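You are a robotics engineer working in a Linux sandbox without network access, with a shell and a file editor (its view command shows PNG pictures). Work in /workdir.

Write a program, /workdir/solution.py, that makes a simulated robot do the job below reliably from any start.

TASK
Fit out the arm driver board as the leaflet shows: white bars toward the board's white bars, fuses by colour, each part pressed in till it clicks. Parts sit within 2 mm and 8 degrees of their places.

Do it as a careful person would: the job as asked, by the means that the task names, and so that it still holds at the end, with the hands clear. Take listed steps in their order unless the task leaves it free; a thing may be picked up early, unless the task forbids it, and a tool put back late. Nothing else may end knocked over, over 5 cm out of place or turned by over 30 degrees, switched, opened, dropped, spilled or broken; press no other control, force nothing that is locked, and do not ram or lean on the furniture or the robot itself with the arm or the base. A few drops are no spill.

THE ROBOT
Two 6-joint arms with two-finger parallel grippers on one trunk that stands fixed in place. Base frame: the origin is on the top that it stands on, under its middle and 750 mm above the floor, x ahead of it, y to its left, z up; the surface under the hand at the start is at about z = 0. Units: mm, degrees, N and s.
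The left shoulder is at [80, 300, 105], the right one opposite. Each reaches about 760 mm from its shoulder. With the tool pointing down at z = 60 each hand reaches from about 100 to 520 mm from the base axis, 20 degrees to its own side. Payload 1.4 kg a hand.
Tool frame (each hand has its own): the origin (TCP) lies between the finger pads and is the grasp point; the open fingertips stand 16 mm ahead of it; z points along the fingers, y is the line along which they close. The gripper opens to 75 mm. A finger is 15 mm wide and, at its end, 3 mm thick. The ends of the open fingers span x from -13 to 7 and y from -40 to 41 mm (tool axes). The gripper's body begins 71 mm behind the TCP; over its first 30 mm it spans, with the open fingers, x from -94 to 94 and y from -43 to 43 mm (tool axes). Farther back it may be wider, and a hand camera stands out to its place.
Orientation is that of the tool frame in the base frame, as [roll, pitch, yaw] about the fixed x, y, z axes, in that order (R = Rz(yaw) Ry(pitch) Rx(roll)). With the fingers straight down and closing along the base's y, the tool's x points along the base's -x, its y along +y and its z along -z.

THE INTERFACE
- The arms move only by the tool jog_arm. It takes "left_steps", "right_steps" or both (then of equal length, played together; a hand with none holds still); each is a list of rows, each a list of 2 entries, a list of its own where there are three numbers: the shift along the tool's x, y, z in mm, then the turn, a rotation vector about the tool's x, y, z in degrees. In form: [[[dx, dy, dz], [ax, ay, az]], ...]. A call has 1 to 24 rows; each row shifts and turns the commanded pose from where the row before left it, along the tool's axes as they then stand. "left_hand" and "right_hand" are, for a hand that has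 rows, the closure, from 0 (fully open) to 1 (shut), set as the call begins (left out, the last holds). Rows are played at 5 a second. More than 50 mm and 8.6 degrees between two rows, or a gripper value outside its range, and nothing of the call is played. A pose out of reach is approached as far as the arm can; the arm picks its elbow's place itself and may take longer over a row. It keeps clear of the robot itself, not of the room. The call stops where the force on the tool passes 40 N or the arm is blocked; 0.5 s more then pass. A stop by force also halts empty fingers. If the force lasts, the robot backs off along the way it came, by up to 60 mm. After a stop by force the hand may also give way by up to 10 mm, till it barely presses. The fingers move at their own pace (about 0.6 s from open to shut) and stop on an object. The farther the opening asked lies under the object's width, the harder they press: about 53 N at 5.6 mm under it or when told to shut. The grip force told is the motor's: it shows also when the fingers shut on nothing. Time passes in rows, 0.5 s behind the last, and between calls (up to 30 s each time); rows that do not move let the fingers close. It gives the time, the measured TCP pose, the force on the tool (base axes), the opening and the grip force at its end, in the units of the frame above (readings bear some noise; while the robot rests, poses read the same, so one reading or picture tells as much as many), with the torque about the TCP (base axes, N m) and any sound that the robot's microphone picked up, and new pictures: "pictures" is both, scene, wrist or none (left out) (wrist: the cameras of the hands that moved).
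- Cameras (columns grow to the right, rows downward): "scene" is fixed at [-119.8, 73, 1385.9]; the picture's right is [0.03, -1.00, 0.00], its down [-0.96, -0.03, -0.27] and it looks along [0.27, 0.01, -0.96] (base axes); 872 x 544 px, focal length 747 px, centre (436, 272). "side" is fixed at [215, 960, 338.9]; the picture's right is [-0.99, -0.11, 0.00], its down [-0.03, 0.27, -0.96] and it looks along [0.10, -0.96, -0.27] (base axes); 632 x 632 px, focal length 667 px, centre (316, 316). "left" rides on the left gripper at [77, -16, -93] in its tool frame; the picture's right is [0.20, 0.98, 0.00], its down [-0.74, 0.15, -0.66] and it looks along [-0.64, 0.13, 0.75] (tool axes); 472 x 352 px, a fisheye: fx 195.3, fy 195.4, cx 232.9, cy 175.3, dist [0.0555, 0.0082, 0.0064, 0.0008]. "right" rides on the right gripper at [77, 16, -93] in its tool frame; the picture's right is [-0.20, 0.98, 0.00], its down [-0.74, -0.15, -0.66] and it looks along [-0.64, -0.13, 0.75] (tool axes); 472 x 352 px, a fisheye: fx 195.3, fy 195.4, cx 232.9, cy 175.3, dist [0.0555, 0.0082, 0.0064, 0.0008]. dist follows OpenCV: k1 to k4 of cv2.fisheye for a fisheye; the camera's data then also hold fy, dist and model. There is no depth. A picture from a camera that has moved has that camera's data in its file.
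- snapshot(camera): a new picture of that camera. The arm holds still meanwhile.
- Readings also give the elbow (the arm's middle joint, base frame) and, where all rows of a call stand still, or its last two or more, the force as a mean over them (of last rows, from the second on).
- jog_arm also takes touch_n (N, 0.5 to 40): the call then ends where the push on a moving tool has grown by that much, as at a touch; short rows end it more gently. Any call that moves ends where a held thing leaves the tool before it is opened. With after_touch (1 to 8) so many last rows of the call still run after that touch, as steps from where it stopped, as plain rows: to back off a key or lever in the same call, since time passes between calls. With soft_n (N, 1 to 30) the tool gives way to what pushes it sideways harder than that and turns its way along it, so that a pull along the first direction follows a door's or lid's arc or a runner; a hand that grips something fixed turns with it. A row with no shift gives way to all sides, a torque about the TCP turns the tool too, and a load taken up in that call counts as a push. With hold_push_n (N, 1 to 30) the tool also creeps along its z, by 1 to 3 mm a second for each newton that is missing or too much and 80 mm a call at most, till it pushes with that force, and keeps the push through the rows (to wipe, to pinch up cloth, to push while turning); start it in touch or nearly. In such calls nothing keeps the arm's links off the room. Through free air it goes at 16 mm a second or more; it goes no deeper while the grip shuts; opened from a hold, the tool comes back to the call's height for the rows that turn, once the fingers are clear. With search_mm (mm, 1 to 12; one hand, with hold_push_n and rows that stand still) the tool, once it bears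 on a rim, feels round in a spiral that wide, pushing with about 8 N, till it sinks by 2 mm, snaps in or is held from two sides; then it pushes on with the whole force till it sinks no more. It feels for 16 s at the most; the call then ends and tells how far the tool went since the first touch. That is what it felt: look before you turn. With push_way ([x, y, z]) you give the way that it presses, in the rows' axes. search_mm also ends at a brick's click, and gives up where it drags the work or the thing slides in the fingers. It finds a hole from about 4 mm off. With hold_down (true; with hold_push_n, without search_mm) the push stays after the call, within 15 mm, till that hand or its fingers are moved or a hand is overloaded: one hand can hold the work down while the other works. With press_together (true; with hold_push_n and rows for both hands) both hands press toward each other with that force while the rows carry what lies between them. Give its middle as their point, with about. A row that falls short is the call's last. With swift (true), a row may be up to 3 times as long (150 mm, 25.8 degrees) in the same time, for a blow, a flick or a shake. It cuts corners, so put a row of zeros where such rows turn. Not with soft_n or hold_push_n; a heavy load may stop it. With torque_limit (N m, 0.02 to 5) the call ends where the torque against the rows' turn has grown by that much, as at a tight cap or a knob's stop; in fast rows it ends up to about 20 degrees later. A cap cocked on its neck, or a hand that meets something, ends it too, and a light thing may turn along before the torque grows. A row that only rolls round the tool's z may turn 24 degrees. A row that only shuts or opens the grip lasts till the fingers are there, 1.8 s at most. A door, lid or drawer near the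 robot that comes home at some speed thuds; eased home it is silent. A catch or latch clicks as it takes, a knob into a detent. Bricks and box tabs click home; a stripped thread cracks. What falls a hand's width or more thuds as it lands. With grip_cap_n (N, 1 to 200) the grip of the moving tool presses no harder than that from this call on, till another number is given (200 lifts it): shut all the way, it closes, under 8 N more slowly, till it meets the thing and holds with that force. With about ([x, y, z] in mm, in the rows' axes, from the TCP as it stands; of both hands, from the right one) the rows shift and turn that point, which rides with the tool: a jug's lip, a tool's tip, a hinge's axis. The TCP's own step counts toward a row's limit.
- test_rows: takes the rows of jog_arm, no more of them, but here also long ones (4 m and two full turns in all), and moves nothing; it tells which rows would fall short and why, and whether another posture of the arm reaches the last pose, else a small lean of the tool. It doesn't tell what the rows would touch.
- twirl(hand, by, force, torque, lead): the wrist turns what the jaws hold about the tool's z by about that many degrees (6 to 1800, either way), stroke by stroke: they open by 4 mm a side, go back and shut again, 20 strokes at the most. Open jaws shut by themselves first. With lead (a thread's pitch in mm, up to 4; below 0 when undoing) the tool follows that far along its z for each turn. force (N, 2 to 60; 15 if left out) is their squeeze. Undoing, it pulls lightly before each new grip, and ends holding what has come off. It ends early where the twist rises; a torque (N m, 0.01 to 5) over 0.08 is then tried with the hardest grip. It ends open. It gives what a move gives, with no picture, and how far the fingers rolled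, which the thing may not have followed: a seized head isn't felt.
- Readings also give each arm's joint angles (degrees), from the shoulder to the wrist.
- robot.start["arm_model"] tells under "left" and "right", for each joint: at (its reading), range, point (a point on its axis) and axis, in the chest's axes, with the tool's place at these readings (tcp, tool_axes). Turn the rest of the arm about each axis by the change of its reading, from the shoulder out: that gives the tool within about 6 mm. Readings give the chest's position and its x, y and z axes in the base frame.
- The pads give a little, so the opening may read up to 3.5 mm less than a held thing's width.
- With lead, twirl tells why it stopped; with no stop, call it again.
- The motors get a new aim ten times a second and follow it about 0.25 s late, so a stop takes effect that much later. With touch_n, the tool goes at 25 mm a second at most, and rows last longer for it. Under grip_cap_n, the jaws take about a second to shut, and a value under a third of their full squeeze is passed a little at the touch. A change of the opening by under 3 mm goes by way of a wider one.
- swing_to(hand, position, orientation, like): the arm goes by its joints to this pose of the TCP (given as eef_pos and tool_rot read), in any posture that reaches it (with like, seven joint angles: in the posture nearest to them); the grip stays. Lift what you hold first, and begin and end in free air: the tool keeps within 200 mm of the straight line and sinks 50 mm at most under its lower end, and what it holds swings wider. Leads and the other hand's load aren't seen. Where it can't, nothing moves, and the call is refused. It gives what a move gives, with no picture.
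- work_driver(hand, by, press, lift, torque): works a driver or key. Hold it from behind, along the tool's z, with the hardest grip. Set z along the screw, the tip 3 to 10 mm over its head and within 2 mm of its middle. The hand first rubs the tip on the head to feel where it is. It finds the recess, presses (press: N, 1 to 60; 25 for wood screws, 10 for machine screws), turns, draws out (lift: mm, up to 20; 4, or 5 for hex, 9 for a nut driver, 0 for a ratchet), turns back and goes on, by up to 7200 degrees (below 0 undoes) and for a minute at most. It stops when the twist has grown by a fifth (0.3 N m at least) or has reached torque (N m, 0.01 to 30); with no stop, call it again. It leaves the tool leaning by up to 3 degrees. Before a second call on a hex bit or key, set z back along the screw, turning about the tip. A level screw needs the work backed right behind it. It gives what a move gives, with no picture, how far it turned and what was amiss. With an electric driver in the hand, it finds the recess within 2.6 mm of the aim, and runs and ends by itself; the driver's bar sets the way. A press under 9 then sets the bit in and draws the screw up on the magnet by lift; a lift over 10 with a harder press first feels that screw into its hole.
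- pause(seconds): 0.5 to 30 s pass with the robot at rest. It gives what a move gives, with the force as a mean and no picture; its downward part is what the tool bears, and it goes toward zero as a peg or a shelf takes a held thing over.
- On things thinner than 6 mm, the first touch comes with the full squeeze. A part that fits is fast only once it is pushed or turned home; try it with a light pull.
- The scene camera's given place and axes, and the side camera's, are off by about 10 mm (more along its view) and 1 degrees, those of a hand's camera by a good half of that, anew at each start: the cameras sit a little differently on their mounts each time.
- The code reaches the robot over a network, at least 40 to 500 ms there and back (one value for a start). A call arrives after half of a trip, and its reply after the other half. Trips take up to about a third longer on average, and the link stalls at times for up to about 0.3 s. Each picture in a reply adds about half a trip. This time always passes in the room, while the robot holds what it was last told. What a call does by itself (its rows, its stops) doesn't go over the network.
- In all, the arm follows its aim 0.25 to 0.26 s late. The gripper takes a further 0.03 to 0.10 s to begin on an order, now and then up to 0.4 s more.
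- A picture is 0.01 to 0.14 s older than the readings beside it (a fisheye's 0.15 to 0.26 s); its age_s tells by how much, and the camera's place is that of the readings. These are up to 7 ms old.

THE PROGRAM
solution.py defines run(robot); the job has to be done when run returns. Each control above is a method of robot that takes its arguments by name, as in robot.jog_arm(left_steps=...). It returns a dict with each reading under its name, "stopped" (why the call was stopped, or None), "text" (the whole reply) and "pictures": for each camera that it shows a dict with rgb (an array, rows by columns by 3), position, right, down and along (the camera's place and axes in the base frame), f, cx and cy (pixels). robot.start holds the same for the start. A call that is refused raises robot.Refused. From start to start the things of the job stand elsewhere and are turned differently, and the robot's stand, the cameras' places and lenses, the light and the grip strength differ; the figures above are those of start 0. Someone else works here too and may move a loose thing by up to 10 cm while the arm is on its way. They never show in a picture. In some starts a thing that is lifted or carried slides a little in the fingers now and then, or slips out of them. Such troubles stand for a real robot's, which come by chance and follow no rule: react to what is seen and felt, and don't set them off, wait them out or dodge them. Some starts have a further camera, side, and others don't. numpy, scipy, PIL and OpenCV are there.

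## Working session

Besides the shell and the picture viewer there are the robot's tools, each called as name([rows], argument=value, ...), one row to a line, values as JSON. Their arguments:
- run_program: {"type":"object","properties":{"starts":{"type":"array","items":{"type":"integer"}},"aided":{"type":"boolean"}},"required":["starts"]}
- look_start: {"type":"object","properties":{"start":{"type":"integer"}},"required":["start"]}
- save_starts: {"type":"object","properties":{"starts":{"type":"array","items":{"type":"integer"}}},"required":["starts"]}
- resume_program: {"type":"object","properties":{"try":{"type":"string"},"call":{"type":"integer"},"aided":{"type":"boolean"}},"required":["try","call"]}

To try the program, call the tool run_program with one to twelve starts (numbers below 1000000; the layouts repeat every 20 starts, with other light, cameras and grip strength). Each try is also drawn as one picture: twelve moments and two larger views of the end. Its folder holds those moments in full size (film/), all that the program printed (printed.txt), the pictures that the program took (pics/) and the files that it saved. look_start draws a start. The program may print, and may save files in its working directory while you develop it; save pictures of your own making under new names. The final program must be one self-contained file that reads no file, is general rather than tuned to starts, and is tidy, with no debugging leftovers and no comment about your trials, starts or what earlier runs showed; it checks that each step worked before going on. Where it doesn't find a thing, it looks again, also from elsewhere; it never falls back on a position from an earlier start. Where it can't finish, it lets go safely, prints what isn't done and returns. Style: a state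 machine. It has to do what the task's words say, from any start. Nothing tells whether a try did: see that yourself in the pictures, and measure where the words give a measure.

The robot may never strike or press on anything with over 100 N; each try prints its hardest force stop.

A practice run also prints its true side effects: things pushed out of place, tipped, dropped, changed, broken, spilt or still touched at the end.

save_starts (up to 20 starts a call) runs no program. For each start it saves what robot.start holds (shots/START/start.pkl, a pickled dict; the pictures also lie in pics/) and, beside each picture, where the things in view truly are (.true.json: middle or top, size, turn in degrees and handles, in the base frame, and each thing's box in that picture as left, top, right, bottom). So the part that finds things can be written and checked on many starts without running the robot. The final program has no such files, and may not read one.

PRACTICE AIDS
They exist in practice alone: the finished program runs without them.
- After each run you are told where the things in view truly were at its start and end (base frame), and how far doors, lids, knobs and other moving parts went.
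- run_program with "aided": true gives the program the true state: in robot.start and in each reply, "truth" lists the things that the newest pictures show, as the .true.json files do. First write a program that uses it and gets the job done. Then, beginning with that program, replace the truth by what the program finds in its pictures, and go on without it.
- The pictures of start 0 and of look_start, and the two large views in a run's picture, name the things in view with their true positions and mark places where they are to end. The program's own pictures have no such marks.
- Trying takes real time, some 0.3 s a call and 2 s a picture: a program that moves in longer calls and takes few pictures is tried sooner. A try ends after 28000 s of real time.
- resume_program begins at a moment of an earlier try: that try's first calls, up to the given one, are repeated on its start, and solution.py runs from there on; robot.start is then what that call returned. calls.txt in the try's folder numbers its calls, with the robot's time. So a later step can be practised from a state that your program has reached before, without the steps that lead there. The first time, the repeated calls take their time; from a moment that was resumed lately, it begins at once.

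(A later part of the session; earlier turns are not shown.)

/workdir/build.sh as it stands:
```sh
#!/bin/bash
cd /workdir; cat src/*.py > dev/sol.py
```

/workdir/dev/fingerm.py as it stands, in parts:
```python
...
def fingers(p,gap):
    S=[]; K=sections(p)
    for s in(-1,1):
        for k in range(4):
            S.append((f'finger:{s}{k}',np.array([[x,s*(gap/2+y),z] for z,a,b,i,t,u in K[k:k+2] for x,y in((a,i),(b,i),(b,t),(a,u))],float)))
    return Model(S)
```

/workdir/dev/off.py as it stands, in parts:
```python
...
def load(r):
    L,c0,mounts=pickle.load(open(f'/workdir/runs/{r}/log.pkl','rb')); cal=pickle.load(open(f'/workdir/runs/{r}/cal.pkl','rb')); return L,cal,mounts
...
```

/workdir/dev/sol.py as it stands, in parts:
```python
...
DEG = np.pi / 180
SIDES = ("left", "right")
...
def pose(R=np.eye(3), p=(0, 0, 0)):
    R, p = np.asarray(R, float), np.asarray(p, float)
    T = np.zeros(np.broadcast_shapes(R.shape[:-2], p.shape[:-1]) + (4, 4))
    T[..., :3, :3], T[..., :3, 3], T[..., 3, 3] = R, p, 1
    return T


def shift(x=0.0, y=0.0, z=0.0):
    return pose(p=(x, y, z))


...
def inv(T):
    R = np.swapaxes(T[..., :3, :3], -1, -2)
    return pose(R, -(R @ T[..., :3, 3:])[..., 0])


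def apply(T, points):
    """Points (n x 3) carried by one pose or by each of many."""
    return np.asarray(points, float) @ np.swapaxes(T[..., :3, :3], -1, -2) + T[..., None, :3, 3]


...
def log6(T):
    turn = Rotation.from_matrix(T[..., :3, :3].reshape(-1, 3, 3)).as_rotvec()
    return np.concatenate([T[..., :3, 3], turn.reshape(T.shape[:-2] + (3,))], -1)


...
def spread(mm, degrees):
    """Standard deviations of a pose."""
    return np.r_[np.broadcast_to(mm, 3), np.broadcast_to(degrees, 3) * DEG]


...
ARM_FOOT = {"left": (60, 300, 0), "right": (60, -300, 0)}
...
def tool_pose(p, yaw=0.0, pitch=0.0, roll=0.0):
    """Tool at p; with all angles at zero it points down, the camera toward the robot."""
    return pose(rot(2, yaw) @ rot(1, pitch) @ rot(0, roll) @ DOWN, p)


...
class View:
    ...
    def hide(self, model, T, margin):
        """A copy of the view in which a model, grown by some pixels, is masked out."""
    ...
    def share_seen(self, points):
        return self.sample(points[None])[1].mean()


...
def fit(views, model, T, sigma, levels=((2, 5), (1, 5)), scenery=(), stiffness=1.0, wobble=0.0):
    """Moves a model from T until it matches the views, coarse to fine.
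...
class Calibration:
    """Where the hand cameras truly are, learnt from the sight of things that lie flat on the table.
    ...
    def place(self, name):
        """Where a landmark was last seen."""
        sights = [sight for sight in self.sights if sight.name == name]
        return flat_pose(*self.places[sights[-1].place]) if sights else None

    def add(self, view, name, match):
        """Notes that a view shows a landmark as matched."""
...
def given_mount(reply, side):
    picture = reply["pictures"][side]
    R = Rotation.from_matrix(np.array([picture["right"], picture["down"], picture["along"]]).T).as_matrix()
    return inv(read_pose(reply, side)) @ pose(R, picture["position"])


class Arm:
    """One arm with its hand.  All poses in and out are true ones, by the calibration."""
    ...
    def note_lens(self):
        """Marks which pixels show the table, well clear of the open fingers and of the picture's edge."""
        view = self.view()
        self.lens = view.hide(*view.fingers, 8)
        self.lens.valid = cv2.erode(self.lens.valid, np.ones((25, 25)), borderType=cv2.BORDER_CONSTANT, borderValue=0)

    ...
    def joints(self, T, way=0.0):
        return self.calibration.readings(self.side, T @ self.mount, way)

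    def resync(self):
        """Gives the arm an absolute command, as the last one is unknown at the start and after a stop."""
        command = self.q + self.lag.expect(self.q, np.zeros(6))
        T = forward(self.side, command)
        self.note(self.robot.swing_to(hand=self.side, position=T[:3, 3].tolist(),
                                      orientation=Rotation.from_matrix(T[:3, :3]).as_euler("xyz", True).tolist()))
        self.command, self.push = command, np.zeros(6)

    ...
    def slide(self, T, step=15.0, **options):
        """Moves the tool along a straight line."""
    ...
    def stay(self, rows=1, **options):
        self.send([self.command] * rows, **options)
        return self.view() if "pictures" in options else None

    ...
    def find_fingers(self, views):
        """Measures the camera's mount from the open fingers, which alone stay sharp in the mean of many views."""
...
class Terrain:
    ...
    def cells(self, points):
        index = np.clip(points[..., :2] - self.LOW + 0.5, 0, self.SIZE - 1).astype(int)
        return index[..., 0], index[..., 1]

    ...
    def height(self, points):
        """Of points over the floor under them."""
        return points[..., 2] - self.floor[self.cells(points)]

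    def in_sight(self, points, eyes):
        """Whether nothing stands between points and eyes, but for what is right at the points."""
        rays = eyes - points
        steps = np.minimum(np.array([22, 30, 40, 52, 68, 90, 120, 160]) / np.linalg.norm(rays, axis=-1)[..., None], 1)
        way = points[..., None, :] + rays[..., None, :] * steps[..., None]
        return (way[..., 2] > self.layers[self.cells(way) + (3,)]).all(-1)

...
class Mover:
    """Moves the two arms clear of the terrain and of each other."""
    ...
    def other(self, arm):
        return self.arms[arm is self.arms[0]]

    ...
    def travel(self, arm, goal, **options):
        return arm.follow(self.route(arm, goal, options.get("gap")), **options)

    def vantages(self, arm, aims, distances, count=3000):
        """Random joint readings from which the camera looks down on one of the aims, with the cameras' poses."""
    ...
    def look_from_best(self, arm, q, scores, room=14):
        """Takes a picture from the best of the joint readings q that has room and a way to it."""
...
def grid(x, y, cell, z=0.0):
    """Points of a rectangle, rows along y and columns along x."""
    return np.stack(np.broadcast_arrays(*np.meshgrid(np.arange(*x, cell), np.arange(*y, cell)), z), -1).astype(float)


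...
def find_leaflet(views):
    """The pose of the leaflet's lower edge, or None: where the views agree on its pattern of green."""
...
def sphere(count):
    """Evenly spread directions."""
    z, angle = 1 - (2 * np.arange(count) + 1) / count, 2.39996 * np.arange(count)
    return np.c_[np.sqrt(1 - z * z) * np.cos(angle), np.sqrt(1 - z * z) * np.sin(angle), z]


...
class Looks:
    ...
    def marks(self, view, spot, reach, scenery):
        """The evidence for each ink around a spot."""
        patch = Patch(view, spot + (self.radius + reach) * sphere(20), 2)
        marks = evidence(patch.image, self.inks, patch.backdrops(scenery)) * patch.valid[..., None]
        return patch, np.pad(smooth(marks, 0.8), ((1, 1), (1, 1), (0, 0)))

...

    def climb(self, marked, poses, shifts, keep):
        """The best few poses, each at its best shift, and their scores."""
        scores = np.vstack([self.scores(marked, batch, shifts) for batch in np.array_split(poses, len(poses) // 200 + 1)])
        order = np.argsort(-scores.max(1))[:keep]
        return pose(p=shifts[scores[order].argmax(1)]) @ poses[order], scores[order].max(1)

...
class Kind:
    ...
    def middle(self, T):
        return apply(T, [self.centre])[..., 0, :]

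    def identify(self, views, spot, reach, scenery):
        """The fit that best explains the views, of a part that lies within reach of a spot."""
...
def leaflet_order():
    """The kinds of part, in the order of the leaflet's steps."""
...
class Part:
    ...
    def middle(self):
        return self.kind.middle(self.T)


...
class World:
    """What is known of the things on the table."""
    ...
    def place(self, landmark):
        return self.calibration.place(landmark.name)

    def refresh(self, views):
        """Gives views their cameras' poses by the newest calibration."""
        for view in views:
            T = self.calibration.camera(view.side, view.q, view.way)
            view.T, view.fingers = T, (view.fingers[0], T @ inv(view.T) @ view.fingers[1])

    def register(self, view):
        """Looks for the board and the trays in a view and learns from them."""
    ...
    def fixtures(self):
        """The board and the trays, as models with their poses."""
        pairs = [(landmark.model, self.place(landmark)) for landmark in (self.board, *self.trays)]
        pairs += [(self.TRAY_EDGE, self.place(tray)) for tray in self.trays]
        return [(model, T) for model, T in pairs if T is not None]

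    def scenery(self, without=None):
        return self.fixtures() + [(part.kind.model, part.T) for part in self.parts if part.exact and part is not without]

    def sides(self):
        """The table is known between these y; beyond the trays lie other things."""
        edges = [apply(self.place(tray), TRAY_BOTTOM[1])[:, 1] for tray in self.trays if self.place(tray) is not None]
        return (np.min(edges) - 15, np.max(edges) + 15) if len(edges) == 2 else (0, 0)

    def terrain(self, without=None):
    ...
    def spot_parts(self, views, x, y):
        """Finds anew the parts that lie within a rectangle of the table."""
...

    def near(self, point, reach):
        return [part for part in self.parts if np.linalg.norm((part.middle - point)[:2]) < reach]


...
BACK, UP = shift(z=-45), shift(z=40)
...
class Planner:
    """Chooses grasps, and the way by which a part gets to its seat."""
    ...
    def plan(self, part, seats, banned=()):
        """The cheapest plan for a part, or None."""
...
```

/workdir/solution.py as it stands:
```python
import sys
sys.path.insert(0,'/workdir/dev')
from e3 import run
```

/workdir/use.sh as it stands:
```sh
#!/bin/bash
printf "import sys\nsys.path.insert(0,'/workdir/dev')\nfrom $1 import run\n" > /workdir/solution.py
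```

```bash
cd /workdir; cat > src/j_job.py <<'EOF'


# -------------------------------------------------------------------- the job

class Job:
    """The state machine.  Each state is a method that returns the next state, or None at the end."""

    def __init__(self, robot):
        self.calibration = Calibration({side: given_mount(robot.start, side) for side in SIDES})
        self.world, self.mover = World(self.calibration), Mover(robot, self.calibration)
        self.planner, self.arms = Planner(self.mover, self.world), self.mover.arms
        self.part = self.plan = self.holder = self.held = None
        self.seats, self.parked, self.banned = [], set(), []

    def run(self, state=None):
        state = state or self.start
        while state:
            state = state()

    # ---- helpers

    def note(self, text):
        print(text)

    def survey_terrain(self):
        self.mover.terrain = self.world.terrain(self.part)

    def park(self, arm):
        if arm.side not in self.parked:
            out = 1 if arm.side == "left" else -1
            self.mover.travel(arm, arm.joints(tool_pose((250, 480 * out, 170), 45 * out * DEG, -20 * DEG))[0])
            self.parked.add(arm.side)

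    def use(self, arm):
        """Gets the other arm out of the way."""
        self.park(self.mover.other(arm))
        self.parked.discard(arm.side)

    def cover(self, arm, points, count):
        """Takes pictures that together show the points well."""
        self.use(arm)
        seen, views = np.zeros(len(points)), []
        for _ in range(count):
            q, cameras = self.mover.vantages(arm, points, (200, 380), 5000)
            gain = (np.exp(-2 * seen) * (1 - np.exp(-2 * self.mover.sharpness(arm, cameras, points) ** 2))).sum(1)
            views.append(self.mover.look_from_best(arm, q, gain / gain.max(), 10))
            seen += self.mover.sharpness(arm, views[-1].T, points) ** 2
            self.world.register(views[-1])
        return views

    def study_board(self, arm, views, count):
        """Looks at the board from postures unlike those so far, for the calibration."""
        self.use(arm)
        for _ in range(count):
            points = apply(self.world.place(self.world.board), grid((-80, 81), (-60, 61), 40, 15).reshape(-1, 3))
            q, cameras = self.mover.vantages(arm, points.mean(0)[None], (150, 330))
            novelty = np.linalg.norm(q[:, None] - [view.q for view in views if view.side == arm.side], axis=2).min(1)
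            sharpness = np.minimum(self.mover.sharpness(arm, cameras, points), 0.9).mean(1)
            views.append(self.mover.look_from_best(arm, q, sharpness + 0.4 * np.minimum(novelty, 1.2)))
            self.world.register(views[-1])

    def look_closely(self, arm, point, radius, earlier=()):
        """Takes a steep, near picture of what lies around a point, from another side than the earlier ones."""
        self.use(arm)
        q, cameras = self.mover.vantages(arm, point[None], (90, 230), 6000)
        eyes = cameras[:, :3, 3]
        distance = np.linalg.norm(eyes - point, axis=1)
        ways = (eyes - point) / distance[:, None]
        ring = point + radius * sphere(12) * (1, 1, 0.4)
        shown = (self.mover.sharpness(arm, cameras, ring) > 0).mean(1) + self.mover.terrain.in_sight(point, eyes)
        scores = 2 * shown + np.minimum(130 / distance, 1) + 2 * np.minimum(ways[:, 2], 0.75 if earlier else 0.92)
        for view in earlier:
            way = (view.T[:3, 3] - point) / np.linalg.norm(view.T[:3, 3] - point)
            scores += np.minimum(np.linalg.norm(ways - way, axis=1), 0.7)
        view = self.mover.look_from_best(arm, q, scores, 12)
        self.world.register(view)
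        return view

    def carry(self, arm, held):
        """Notes which arm has the part, and the part's pose in its tool's frame."""
        for each in self.arms:
            each.load = apply(held, self.part.kind.corners) if each is arm else np.zeros((0, 3))
        self.holder, self.held = arm, held

    # ---- states

    def start(self):
        self.survey_terrain()
        for arm in self.arms:
            arm.resync()
        return self.survey

    def survey(self):
        """Finds the board, the trays, the leaflet and the parts, and calibrates the arms by them."""
        world, views = self.world, []
        for arm, out in zip(self.arms, (1, -1)):
            points = grid((90, 600), (-40, 640), 35, 10).reshape(-1, 3) * (1, out, 1)
            views += self.cover(arm, points[np.linalg.norm(points - ARM_FOOT[arm.side], axis=1) > 70], 7)
            if not arm.measured:
                arm.find_fingers(views[-7:])
                arm.note_lens()
        if any(world.place(landmark) is None for landmark in (world.board, *world.trays)):
            return self.survey
        world.refresh(views)
        leaflet = find_leaflet([view.hide(*view.fingers, 8) for view in views])
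        world.leaflet = world.leaflet if leaflet is None else leaflet
        self.survey_terrain()
        for arm in self.arms[::-1]:
            self.study_board(arm, views, 3)
        world.refresh(views)
        world.spot_parts([view.hide(*view.fingers, 8) for view in views], (70, 620), np.add(world.sides(), (-80, 80)))
        return self.choose

    def choose(self):
        """Takes the next part in the leaflet's order."""
        free = [seat for seat in self.world.seats if not seat.taken]
        if not free:
            return None
        self.seats = [seat for seat in free if seat.kind is free[0].kind]
        parts = [part for part in self.world.parts if part.kind is free[0].kind]
        self.part, self.banned = max(parts, key=lambda part: part.score), []
        return self.locate

    def locate(self):
        """Measures the part and its neighbours from near."""
        world, part = self.world, self.part
        self.mover.terrain = world.terrain()
        arm = min(self.arms, key=lambda arm: np.linalg.norm(part.middle - ARM_FOOT[arm.side]) + 100 * (arm.side in self.parked))
        views = []
        for _ in range(2):
            views.append(self.look_closely(arm, part.middle, part.kind.radius + 8, views))
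        world.refresh(views)
        views = [view.hide(*view.fingers, 4) for view in views]
        if not world.measure(part, views, self.mover.terrain):
            return None
        for neighbour in world.near(part.middle, 110):
            if neighbour is not part:
                world.measure(neighbour, views, self.mover.terrain)
        return self.decide

    def decide(self):
        self.survey_terrain()
        self.plan = self.planner.plan(self.part, self.seats[:1], self.banned)
        return self.pick if self.plan else None

    def pick(self):
        part, hold = self.part, self.plan.pick
        arm, kind = hold.arm, part.kind
        self.use(arm)
        self.mover.terrain = self.world.terrain()
        view = self.mover.travel(arm, arm.joints(part.T @ hold.grasp.T @ BACK)[0], gap=hold.gap, still=3, pictures="wrist")
        found = fit([view], kind.model, part.T, world_spread(part.T, (2.5, 2.5, 0.4), (1, 1, 2.5)), ((2, 3), (1, 6)),
                    self.world.scenery(part) + [view.fingers], stiffness=2)
        self.dev("hover", found, part.T) #DEV
        part.T = found.T
        target = part.T @ hold.grasp.T
        arm.slide(target @ shift(z=-16))
        self.dev("pre", arm.T, target @ shift(z=-16)) #DEV
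        arm.slide(target, step=5)
        self.dev("at", arm.T, target) #DEV
        arm.stay(4, gap=0)
        view = arm.stay(1, pictures="wrist")
        self.carry(arm, inv(arm.T) @ part.T)
        self.see_held(view, (1.2, 1, 0.5), (1.5, 2.5, 1.5))
        self.world.parts.remove(part)
        self.survey_terrain()
        view = arm.slide(UP @ arm.T, still=2, pictures="wrist")
        self.see_held(view, (0.5, 0.3, 0.5), (1, 2, 1))
        return self.insert if self.plan.seat and self.plan.station is None else None

    def see_held(self, view, mm, degrees):
        """Measures the part's pose in the hand; it may have changed by so much along and about the tool's axes."""
        tool = view.fingers[1]
        found = fit([view], self.part.kind.model, tool @ self.held, world_spread(self.held, mm, degrees), ((2, 3), (1, 6)),
                    [view.fingers], stiffness=2)
        self.dev("held", found, tool @ self.held) #DEV
        self.carry(self.holder, inv(tool) @ found.T)

    def see_board(self, view):
        """The board's pose, as a view past the fingers and the part shows it."""
        board, T = self.world.board, self.world.place(self.world.board)
        view = view.hide(*view.fingers, 4).hide(self.part.kind.model, view.fingers[1] @ self.held, 4)
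        found = fit([view], board.model, T, spread((4, 4, 1.5), (0.5, 0.5, 1.5)), ((3, 4), (2, 3), (1, 5)), stiffness=3)
        self.dev("board", found, T) #DEV
        return found.T

    def insert(self):
        return None


def world_spread(T, mm, degrees):
    """The covariance, in a pose's own axes, of errors along and about the axes that the pose is given in."""
    turn = np.kron(np.eye(2), T[:3, :3])
    return turn.T @ np.diag(spread(mm, degrees) ** 2) @ turn


def run(robot):
    Job(robot).run()
EOF
python - <<'EOF'
s=open('/workdir/src/h_world.py').read()
s=s.replace('''    def near(self, point, reach):''','''    def measure(self, part, views, terrain):
        """Finds a part's pose from near views, and tells whether that worked."""
        kind = part.kind
        views = [view for view in views if view.share_seen(apply(part.T, kind.corners)) > 0.7]
        if not views:
            return False
        spot = np.r_[part.middle[:2], terrain.floor[terrain.cells(part.middle)]]
        found = kind.identify(views, spot, 16, self.scenery(part))
        colour = kind.looks.colour_share(views, found.T, self.fixtures())
        print("   measure %s %s ag %.2f ex %.0f col %.2f tilt %.0f" % (kind.name, kind.middle(found.T), found.agreement, found.explained, colour, np.arccos(found.T[2, 2]) / DEG)) #DEV
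        if found.agreement < 0.25 or found.explained < 180 or colour < 0.1:
            return False
        corners = apply(found.T, kind.corners)
        rise = terrain.height(corners).min()
        sight = np.mean([kind.middle(found.T) - view.T[:3, 3] for view in views], 0)
        part.T, part.exact = shift(*sight * (-rise / sight[2] if rise < 4 else 0)) @ found.T, True
        return True

    def near(self, point, reach):''')
open('/workdir/src/h_world.py','w').write(s)
s=open('/workdir/src/f_find.py').read()
s=s.replace('''    def climb(self''','''    def colour_share(self, views, T, scenery):
        """From -1 to 1: how well the views show the part's colours at a pose."""
        marked = [self.marks(view, apply(T, [self.centre])[0], 2, scenery) for view in views]
        return self.scores(marked, T[None], np.zeros((1, 3))).item() / self.areas.mean()

    def climb(self''')
open('/workdir/src/f_find.py','w').write(s)
EOF
cat > dev/h.py <<'EOF'
"""dev harness: logging, state pickles, resume"""
from sol import *
import sol,pickle,time,glob,io,os,traceback
np.set_printoptions(precision=2,suppress=True,linewidth=170)
D6=lambda T:log6(T)/spread(1,1)
KNOWN=('stopped','text','time_s','eef_pos','tool_rot','force','torque','gap','angles','elbow','position','axes','pictures','truth','taken','arm_model')
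class Rob:
    def __init__(s,robot,n=0): s.robot=robot; s.start=robot.start; s.Refused=robot.Refused; s.n=n; s.truth=robot.start.get('truth') or []; s.last=robot.start; s.trace=[]
    def __getattr__(s,name):
        def call(**k):
            r=getattr(s.robot,name)(**k); s.n+=1; s.last=r; s.truth=r.get('truth') or s.truth
            s.trace.append((s.n,name,k,{a:b for a,b in r.items() if a not in('pictures','truth')}))
            for key in r:
                if not key.endswith(KNOWN) and 'allow' not in key: print('   !',s.n,key,':',str(r[key])[:200])
            if r.get('stopped'): print('   !',s.n,'stopped',r['stopped'])
            return r
        return call
class P(pickle.Pickler):
    def persistent_id(s,o):
        if isinstance(o,Rob): return ('robot',)
        if isinstance(o,Kind): return ('kind',o.name)
        if isinstance(o,Grasp): return ('grasp',*GI[id(o)])
        if isinstance(o,Terrain): return ('none',)
        if isinstance(o,np.ndarray) and o.ndim==3 and o.shape[2]==3 and o.shape[0]>300 and o.dtype==np.float32: return ('none',)
class U(pickle.Unpickler):
    def persistent_load(s,p): return s.rob if p[0]=='robot' else None if p[0]=='none' else KINDS[p[1]] if p[0]=='kind' else KINDS[p[1]].grasps[p[2]]
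KL=leaflet_order(); KINDS={k.name:k for k in KL}; GI={id(g):(k.name,i) for k in KL for i,g in enumerate(k.grasps)}; sol.leaflet_order=lambda:KL
def load_state(f,rob=None):
    u=U(open(f,'rb')); u.rob=rob; return u.load()
VIEWS=[]
_view=Arm.view
def view(s):
    v=_view(s); r=s.robot
    if isinstance(r,Rob): VIEWS.append(dict(n=r.n,side=s.side,q=s.q,way=s.way,gap=s.gap,T=v.T,tool=v.fingers[1],truth=r.truth,pic={k:x for k,x in s.reply['pictures'][s.side].items() if k!='rgb'})); v.n=r.n
    return v
Arm.view=view
class Dev(Job):
    def dev(s,tag,a,b=None):
        if isinstance(a,Fit):
            m=a.matches[0]; print('   %d %s d%s ag %.2f ex %.0f'%(s.rob.n,tag,D6(inv(b)@a.T),a.agreement,a.explained))
            I=m.patch.image; im=np.hstack([np.clip(I,0,1)**.8,np.clip(I-m.rest,0,1)**.8])*255; cv2.imwrite('m%03d_%s.png'%(s.rob.n,tag),im[...,::-1].astype(np.uint8))
        elif b is not None: print('   %d %s dp%s dr%s'%(s.rob.n,tag,a[:3,3]-b[:3,3],D6(inv(b)@a)[3:]))
        else: print('   %d %s'%(s.rob.n,tag),a)
    def enter(s,state):
        print('[%d %.0fs cpu %.0f] %s %s'%(s.rob.n,s.rob.last['time_s'],time.process_time(),state.__name__,s.part.kind.name if s.part else ''),flush=True)
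        if state.__name__ in s.SAVE:
            s.state=state.__name__; P(open('state_%03d_%s.pkl'%(s.rob.n,s.state),'wb')).dump((s.rob.n,s.rob.last['time_s'],s.__dict__))
    SAVE=('choose','decide','insert','hand_over','set_down','press','review')
    def run(s,state=None):
        state=state or s.start
        while state: s.enter(state); state=state()
def main(robot,cls=Dev,resume=None):
    rob=Rob(robot)
    try:
        if resume and robot.start['time_s']>0:
            job=cls.__new__(cls); n,t,d=load_state(glob.glob('/workdir/runs/%s/state_%03d_%s.pkl'%resume)[0],rob); job.__dict__=d; rob.n=n; print('resumed',n,t,robot.start['time_s']); job.survey_terrain(); job.run(getattr(job,job.state))
        else: job=cls(rob); job.rob=rob; job.run()
    except Exception: traceback.print_exc(file=__import__('sys').stdout)
    finally: pickle.dump((VIEWS,rob.trace),open('log.pkl','wb'))
def run(robot): main(robot)
EOF
cat > dev/x1.py <<'EOF'
from h import *
class X(Dev):
    def choose(s):
        for p in s.world.parts: print('  ',p.kind.name,p.middle,'%.0f'%p.score)
        s.seats=[x for x in s.world.seats if x.kind.name=='driver'][1:]; B=s.world.place(s.world.board)
        s.part=min([p for p in s.world.parts if p.kind.name=='driver' and p.T[2,2]>.9],key=lambda p:np.linalg.norm(p.middle-B[:3,3])); s.banned=[]
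        return s.locate
def run(robot): main(robot,X)
EOF
./build.sh; ./use.sh x1; cd dev; python -c "import x1"
```

```text
(no output)
```

run_program(starts=[2], aided=true)

```text
start 2: the program ran to its end; ended at 173 s after 39 calls; force stops 0; side effects: hub driver1 is still touched; picture: runs/011_start2/film.png
truly, at the start (base frame, mm): arm driver board middle [313.0, -55.0, 13.0], turned -100.0 degrees; purple driver module middle [337.0, 58.0, 12.0], turned -91.0 degrees; purple driver module middle [180.0, -68.0, 14.0], turned -137.0 degrees; purple driver module middle [311.0, 299.0, 18.0], turned -180.0 degrees; purple driver module middle [260.0, 193.0, 19.0], turned 169.0 degrees; black processor module middle [476.0, 144.0, 12.0], turned -119.0 degrees; blue display module middle [422.0, 348.0, 13.0], turned -17.0 degrees; orange relay middle [480.0, -14.0, 17.0], turned 120.0 degrees; green terminal plug middle [444.0, -206.0, 16.0], turned -13.0 degrees; orange relay middle [191.0, -355.0, 17.0], turned 115.0 degrees; green terminal plug middle [326.0, -397.0, 16.0], turned -90.0 degrees; red fuse middle [235.0, -342.0, 6.0], turned 83.0 degrees; blue fuse middle [217.0, -427.0, 11.0], turned 90.0 degrees; yellow fuse middle [185.0, -250.0, 2.0], turned 38.0 degrees; fuses and relays tray middle [360.0, -325.0, 21.0], turned -90.0 degrees; modules tray middle [360.0, 225.0, 21.0], turned -90.0 degrees
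truly, at the end (base frame, mm): arm driver board middle [313.0, -55.0, 13.0], turned -100.0 degrees; purple driver module middle [337.0, 58.0, 12.0], turned -91.0 degrees; purple driver module middle [181.0, -68.0, 53.0], turned -137.0 degrees; purple driver module middle [311.0, 299.0, 18.0], turned -180.0 degrees; purple driver module middle [260.0, 193.0, 19.0], turned 169.0 degrees; black processor module middle [476.0, 144.0, 12.0], turned -119.0 degrees; blue display module middle [422.0, 348.0, 13.0], turned -17.0 degrees; orange relay middle [480.0, -14.0, 17.0], turned 120.0 degrees; green terminal plug middle [444.0, -206.0, 16.0], turned -13.0 degrees; orange relay middle [191.0, -355.0, 17.0], turned 115.0 degrees; green terminal plug middle [326.0, -397.0, 16.0], turned -90.0 degrees; red fuse middle [235.0, -342.0, 6.0], turned 83.0 degrees; blue fuse middle [217.0, -427.0, 11.0], turned 90.0 degrees; yellow fuse middle [185.0, -250.0, 2.0], turned 38.0 degrees; blue t-shirt middle [311.0, 522.0, 28.0], its own corners (two of the hem, then the upper outer ends) [[252.0, 470.0, 2.0], [290.0, 558.0, 1.0], [369.0, 458.0, 1.0], [327.0, 475.0, 37.0]], the middle of its top edge [335.0, 485.0, 29.0], 22% lying open; modules tray middle [360.0, 225.0, 21.0], turned -90.0 degrees
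[0 0s cpu 1] start 
[2 2s cpu 1] survey 
[27 112s cpu 38] choose 
   relay [ 195.49 -355.05   18.8 ] 199
   relay [479.5   -9.37  15.81] 102
   plug [ 331.21 -395.26   14.3 ] 142
   plug [ 445.92 -202.23   14.48] 142
   yellow fuse [ 188.2  -251.17    2.72] 126
   blue fuse [ 221.39 -426.99   11.64] 112
   red fuse [ 238.67 -342.3     5.97] 127
   driver [256.16 194.54  19.  ] 121
   driver [305.46 302.01  17.68] 94
   driver [179.92 -68.59  13.59] 72
   driver [335.2   60.6   14.39] 17
   processor [469.96 147.38  15.42] 195
   display [414.19 352.63  15.23] 68
[27 112s cpu 38] locate driver
   measure driver [179.63 -69.28  13.52] ag 0.73 ex 614 col 0.33 tilt 2
[32 154s cpu 39] decide driver
[32 154s cpu 39] pick driver
   34 hover d[-0.07 -0.6  -0.23  0.5   0.11 -0.01] ag 0.87 ex 894
   35 pre dp[ 1.38  0.34 -0.71] dr[ 0.11 -0.1   0.1 ]
   36 at dp[1.31 2.12 1.67] dr[-0.42  0.03 -0.11]
   38 held d[-2.37  0.5   0.97  3.46  0.47  0.24] ag 0.86 ex 904
   39 held d[-0.05  0.59 -0.47  0.92  0.6   0.23] ag 0.82 ex 807
[39 173s cpu 40] insert driver
```

```bash
cd /workdir; ls; wc -l src/*.py dev/*.py | tail -40; cat build.sh use.sh; cat src/a_geometry.py
```

```text
build.sh
dev
mont.py
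pics
runs
shots
solution.py
src
start0
tmp
use.sh
   150 src/a_geometry.py
   325 src/b_vision.py
   166 src/c_models.py
   303 src/d_arm.py
   196 src/e_room.py
   221 src/f_find.py
    90 src/g_parts.py
   184 src/h_world.py
   188 src/i_plan.py
   198 src/j_job.py
    76 dev/aid.py
    55 dev/aid2.py
    79 dev/base.py
    32 dev/boardm.py
    41 dev/e1.py
    37 dev/e2.py
    20 dev/e3.py
    25 dev/e4.py
    10 dev/fingerm.py
    60 dev/h.py
    50 dev/off.py
    82 dev/ref.py
    32 dev/refine.py
  2021 dev/sol.py
   135 dev/vis.py
    27 dev/viz.py
     8 dev/x1.py
  4811 total
#!/bin/bash
cd /workdir; cat src/*.py > dev/sol.py
#!/bin/bash
printf "import sys\nsys.path.insert(0,'/workdir/dev')\nfrom $1 import run\n" > /workdir/solution.py
"""Fits out the arm driver board with its thirteen parts, in the leaflet's order.

Everything is seen with the hand cameras, by matching rendered models to the
pictures.  Units are mm and radians; poses are 4 x 4 matrices.
"""
import copy
import itertools
from dataclasses import dataclass, field

import cv2
import numpy as np
from scipy.spatial import ConvexHull
from scipy.spatial.transform import Rotation

DEG = np.pi / 180
SIDES = ("left", "right")


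# ------------------------------------------------------------------ geometry

def rot(axis, angle):
    """Rotation matrices about a coordinate axis."""
    angle = np.asarray(angle, float)
    i, j = (axis + 1) % 3, (axis + 2) % 3
    R = np.zeros(angle.shape + (3, 3))
    R[..., axis, axis] = 1
    R[..., i, i] = R[..., j, j] = np.cos(angle)
    R[..., j, i] = np.sin(angle)
    R[..., i, j] = -R[..., j, i]
    return R


def pose(R=np.eye(3), p=(0, 0, 0)):
    R, p = np.asarray(R, float), np.asarray(p, float)
    T = np.zeros(np.broadcast_shapes(R.shape[:-2], p.shape[:-1]) + (4, 4))
    T[..., :3, :3], T[..., :3, 3], T[..., 3, 3] = R, p, 1
    return T


def shift(x=0.0, y=0.0, z=0.0):
    return pose(p=(x, y, z))


def flat_pose(x, y, yaw, z=0.0):
    return pose(rot(2, yaw), np.stack(np.broadcast_arrays(x, y, z), -1))


def yaw_of(T):
    return np.arctan2(T[..., 1, 0], T[..., 0, 0])


def inv(T):
    R = np.swapaxes(T[..., :3, :3], -1, -2)
    return pose(R, -(R @ T[..., :3, 3:])[..., 0])


def apply(T, points):
    """Points (n x 3) carried by one pose or by each of many."""
    return np.asarray(points, float) @ np.swapaxes(T[..., :3, :3], -1, -2) + T[..., None, :3, 3]


def exp6(v):
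    """Pose from a shift and a rotation vector."""
    v = np.asarray(v, float)
    R = Rotation.from_rotvec(v[..., 3:].reshape(-1, 3)).as_matrix()
    return pose(R.reshape(v.shape[:-1] + (3, 3)), v[..., :3])


def log6(T):
    turn = Rotation.from_matrix(T[..., :3, :3].reshape(-1, 3, 3)).as_rotvec()
    return np.concatenate([T[..., :3, 3], turn.reshape(T.shape[:-2] + (3,))], -1)


def gap_between(A, B):
    """Distance and angle between two poses."""
    v = log6(inv(A) @ B)
    return np.linalg.norm(v[..., :3], axis=-1), np.linalg.norm(v[..., 3:], axis=-1)


def blend(A, B, shares):
    """Poses on the straight way from A to B."""
    return A @ exp6(np.multiply.outer(shares, log6(inv(A) @ B)))


def spread(mm, degrees):
    """Standard deviations of a pose."""
    return np.r_[np.broadcast_to(mm, 3), np.broadcast_to(degrees, 3) * DEG]


# ---------------------------------------------------------------- kinematics

ARM_FOOT = {"left": (60, 300, 0), "right": (60, -300, 0)}
JOINT_AXES = (2, 1, 1, 1, 0, 2)
JOINT_STEPS = ((0, 0, 105), (20, 0, 0), (0, 0, 264), (245, 0, 60), (0, 0, -74), (0, 0, 0))
JOINT_RANGE = DEG * np.array([(-148, 148), (-88, 118), (-88, 85), (-178, -2), (-88, 88), (-118, 118)])
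LINK_MASSES = ((1, 1.2, (0, 0, 132)), (2, 1.0, (120, 0, 55)), (3, 0.46, (50, 0, -55)),
               (4, 0.35, (0, 0, -5)), (5, 0.65, (-5, 0, -85)))
DOWN = np.diag([-1.0, 1.0, -1.0])
WRIST_IN_TOOL = np.array([-44, 0, -166.3])


def links(side, q):
    """Nominal frames of the six joints and of the tool."""
    q = np.asarray(q, float)
    frames = [pose(p=ARM_FOOT[side])]
    for j in range(6):
        frames.append(frames[-1] @ pose(rot(JOINT_AXES[j], q[..., j]), JOINT_STEPS[j]))
    return frames[1:] + [frames[-1] @ pose(DOWN, WRIST_IN_TOOL)]


def forward(side, q):
    return links(side, q)[-1]


def inverse(side, T):
    """Joint angles for nominal tool poses, and the margin to the end of their range."""
    R = T[..., :3, :3]
    wrist = T[..., :3, 3] + R @ WRIST_IN_TOOL - ARM_FOOT[side]
    q1 = np.arctan2(wrist[..., 1], wrist[..., 0])
    M = rot(2, -q1) @ R @ DOWN
    pitch = np.arctan2(M[..., 0, 2], M[..., 2, 2])
    q5 = -np.arcsin(np.clip(M[..., 1, 2], -1, 1))
    q6 = np.arctan2(M[..., 1, 0], M[..., 1, 1])
    out = np.hypot(wrist[..., 0], wrist[..., 1]) - 20 + 74 * np.sin(pitch)
    up = wrist[..., 2] - 105 + 74 * np.cos(pitch)
    span, upper, fore = np.hypot(out, up), 264, np.hypot(245, 60)
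    bend = np.arccos(np.clip((span ** 2 + upper ** 2 - fore ** 2) / (2 * span * upper), -1, 1))
    q2 = np.arctan2(out, up) - bend
    q23 = np.arctan2(60, 245) - np.arctan2(up - upper * np.cos(q2), out - upper * np.sin(q2))
    q = np.stack([q1, q2, q23 - q2, pitch - q23, q5, q6], -1)
    margin = np.minimum(q - JOINT_RANGE[:, 0], JOINT_RANGE[:, 1] - q).min(-1)
    return q, np.minimum(margin, (upper + fore - span) / 200)


def gravity_load(q):
    """Rough torque of the arm's own weight on each joint, in N m."""
    frames = links("left", q)
    load = np.zeros(np.shape(q))
    for link, mass, centre in LINK_MASSES:
        point = apply(frames[link], [centre])[..., 0, :]
        for j in range(link + 1):
            lever, axis = point - frames[j][..., :3, 3], frames[j][..., :3, JOINT_AXES[j]]
            load[..., j] += mass * 0.00981 * (lever[..., 0] * axis[..., 1] - lever[..., 1] * axis[..., 0])
    return load


def tool_pose(p, yaw=0.0, pitch=0.0, roll=0.0):
    """Tool at p; with all angles at zero it points down, the camera toward the robot."""
    return pose(rot(2, yaw) @ rot(1, pitch) @ rot(0, roll) @ DOWN, p)
```

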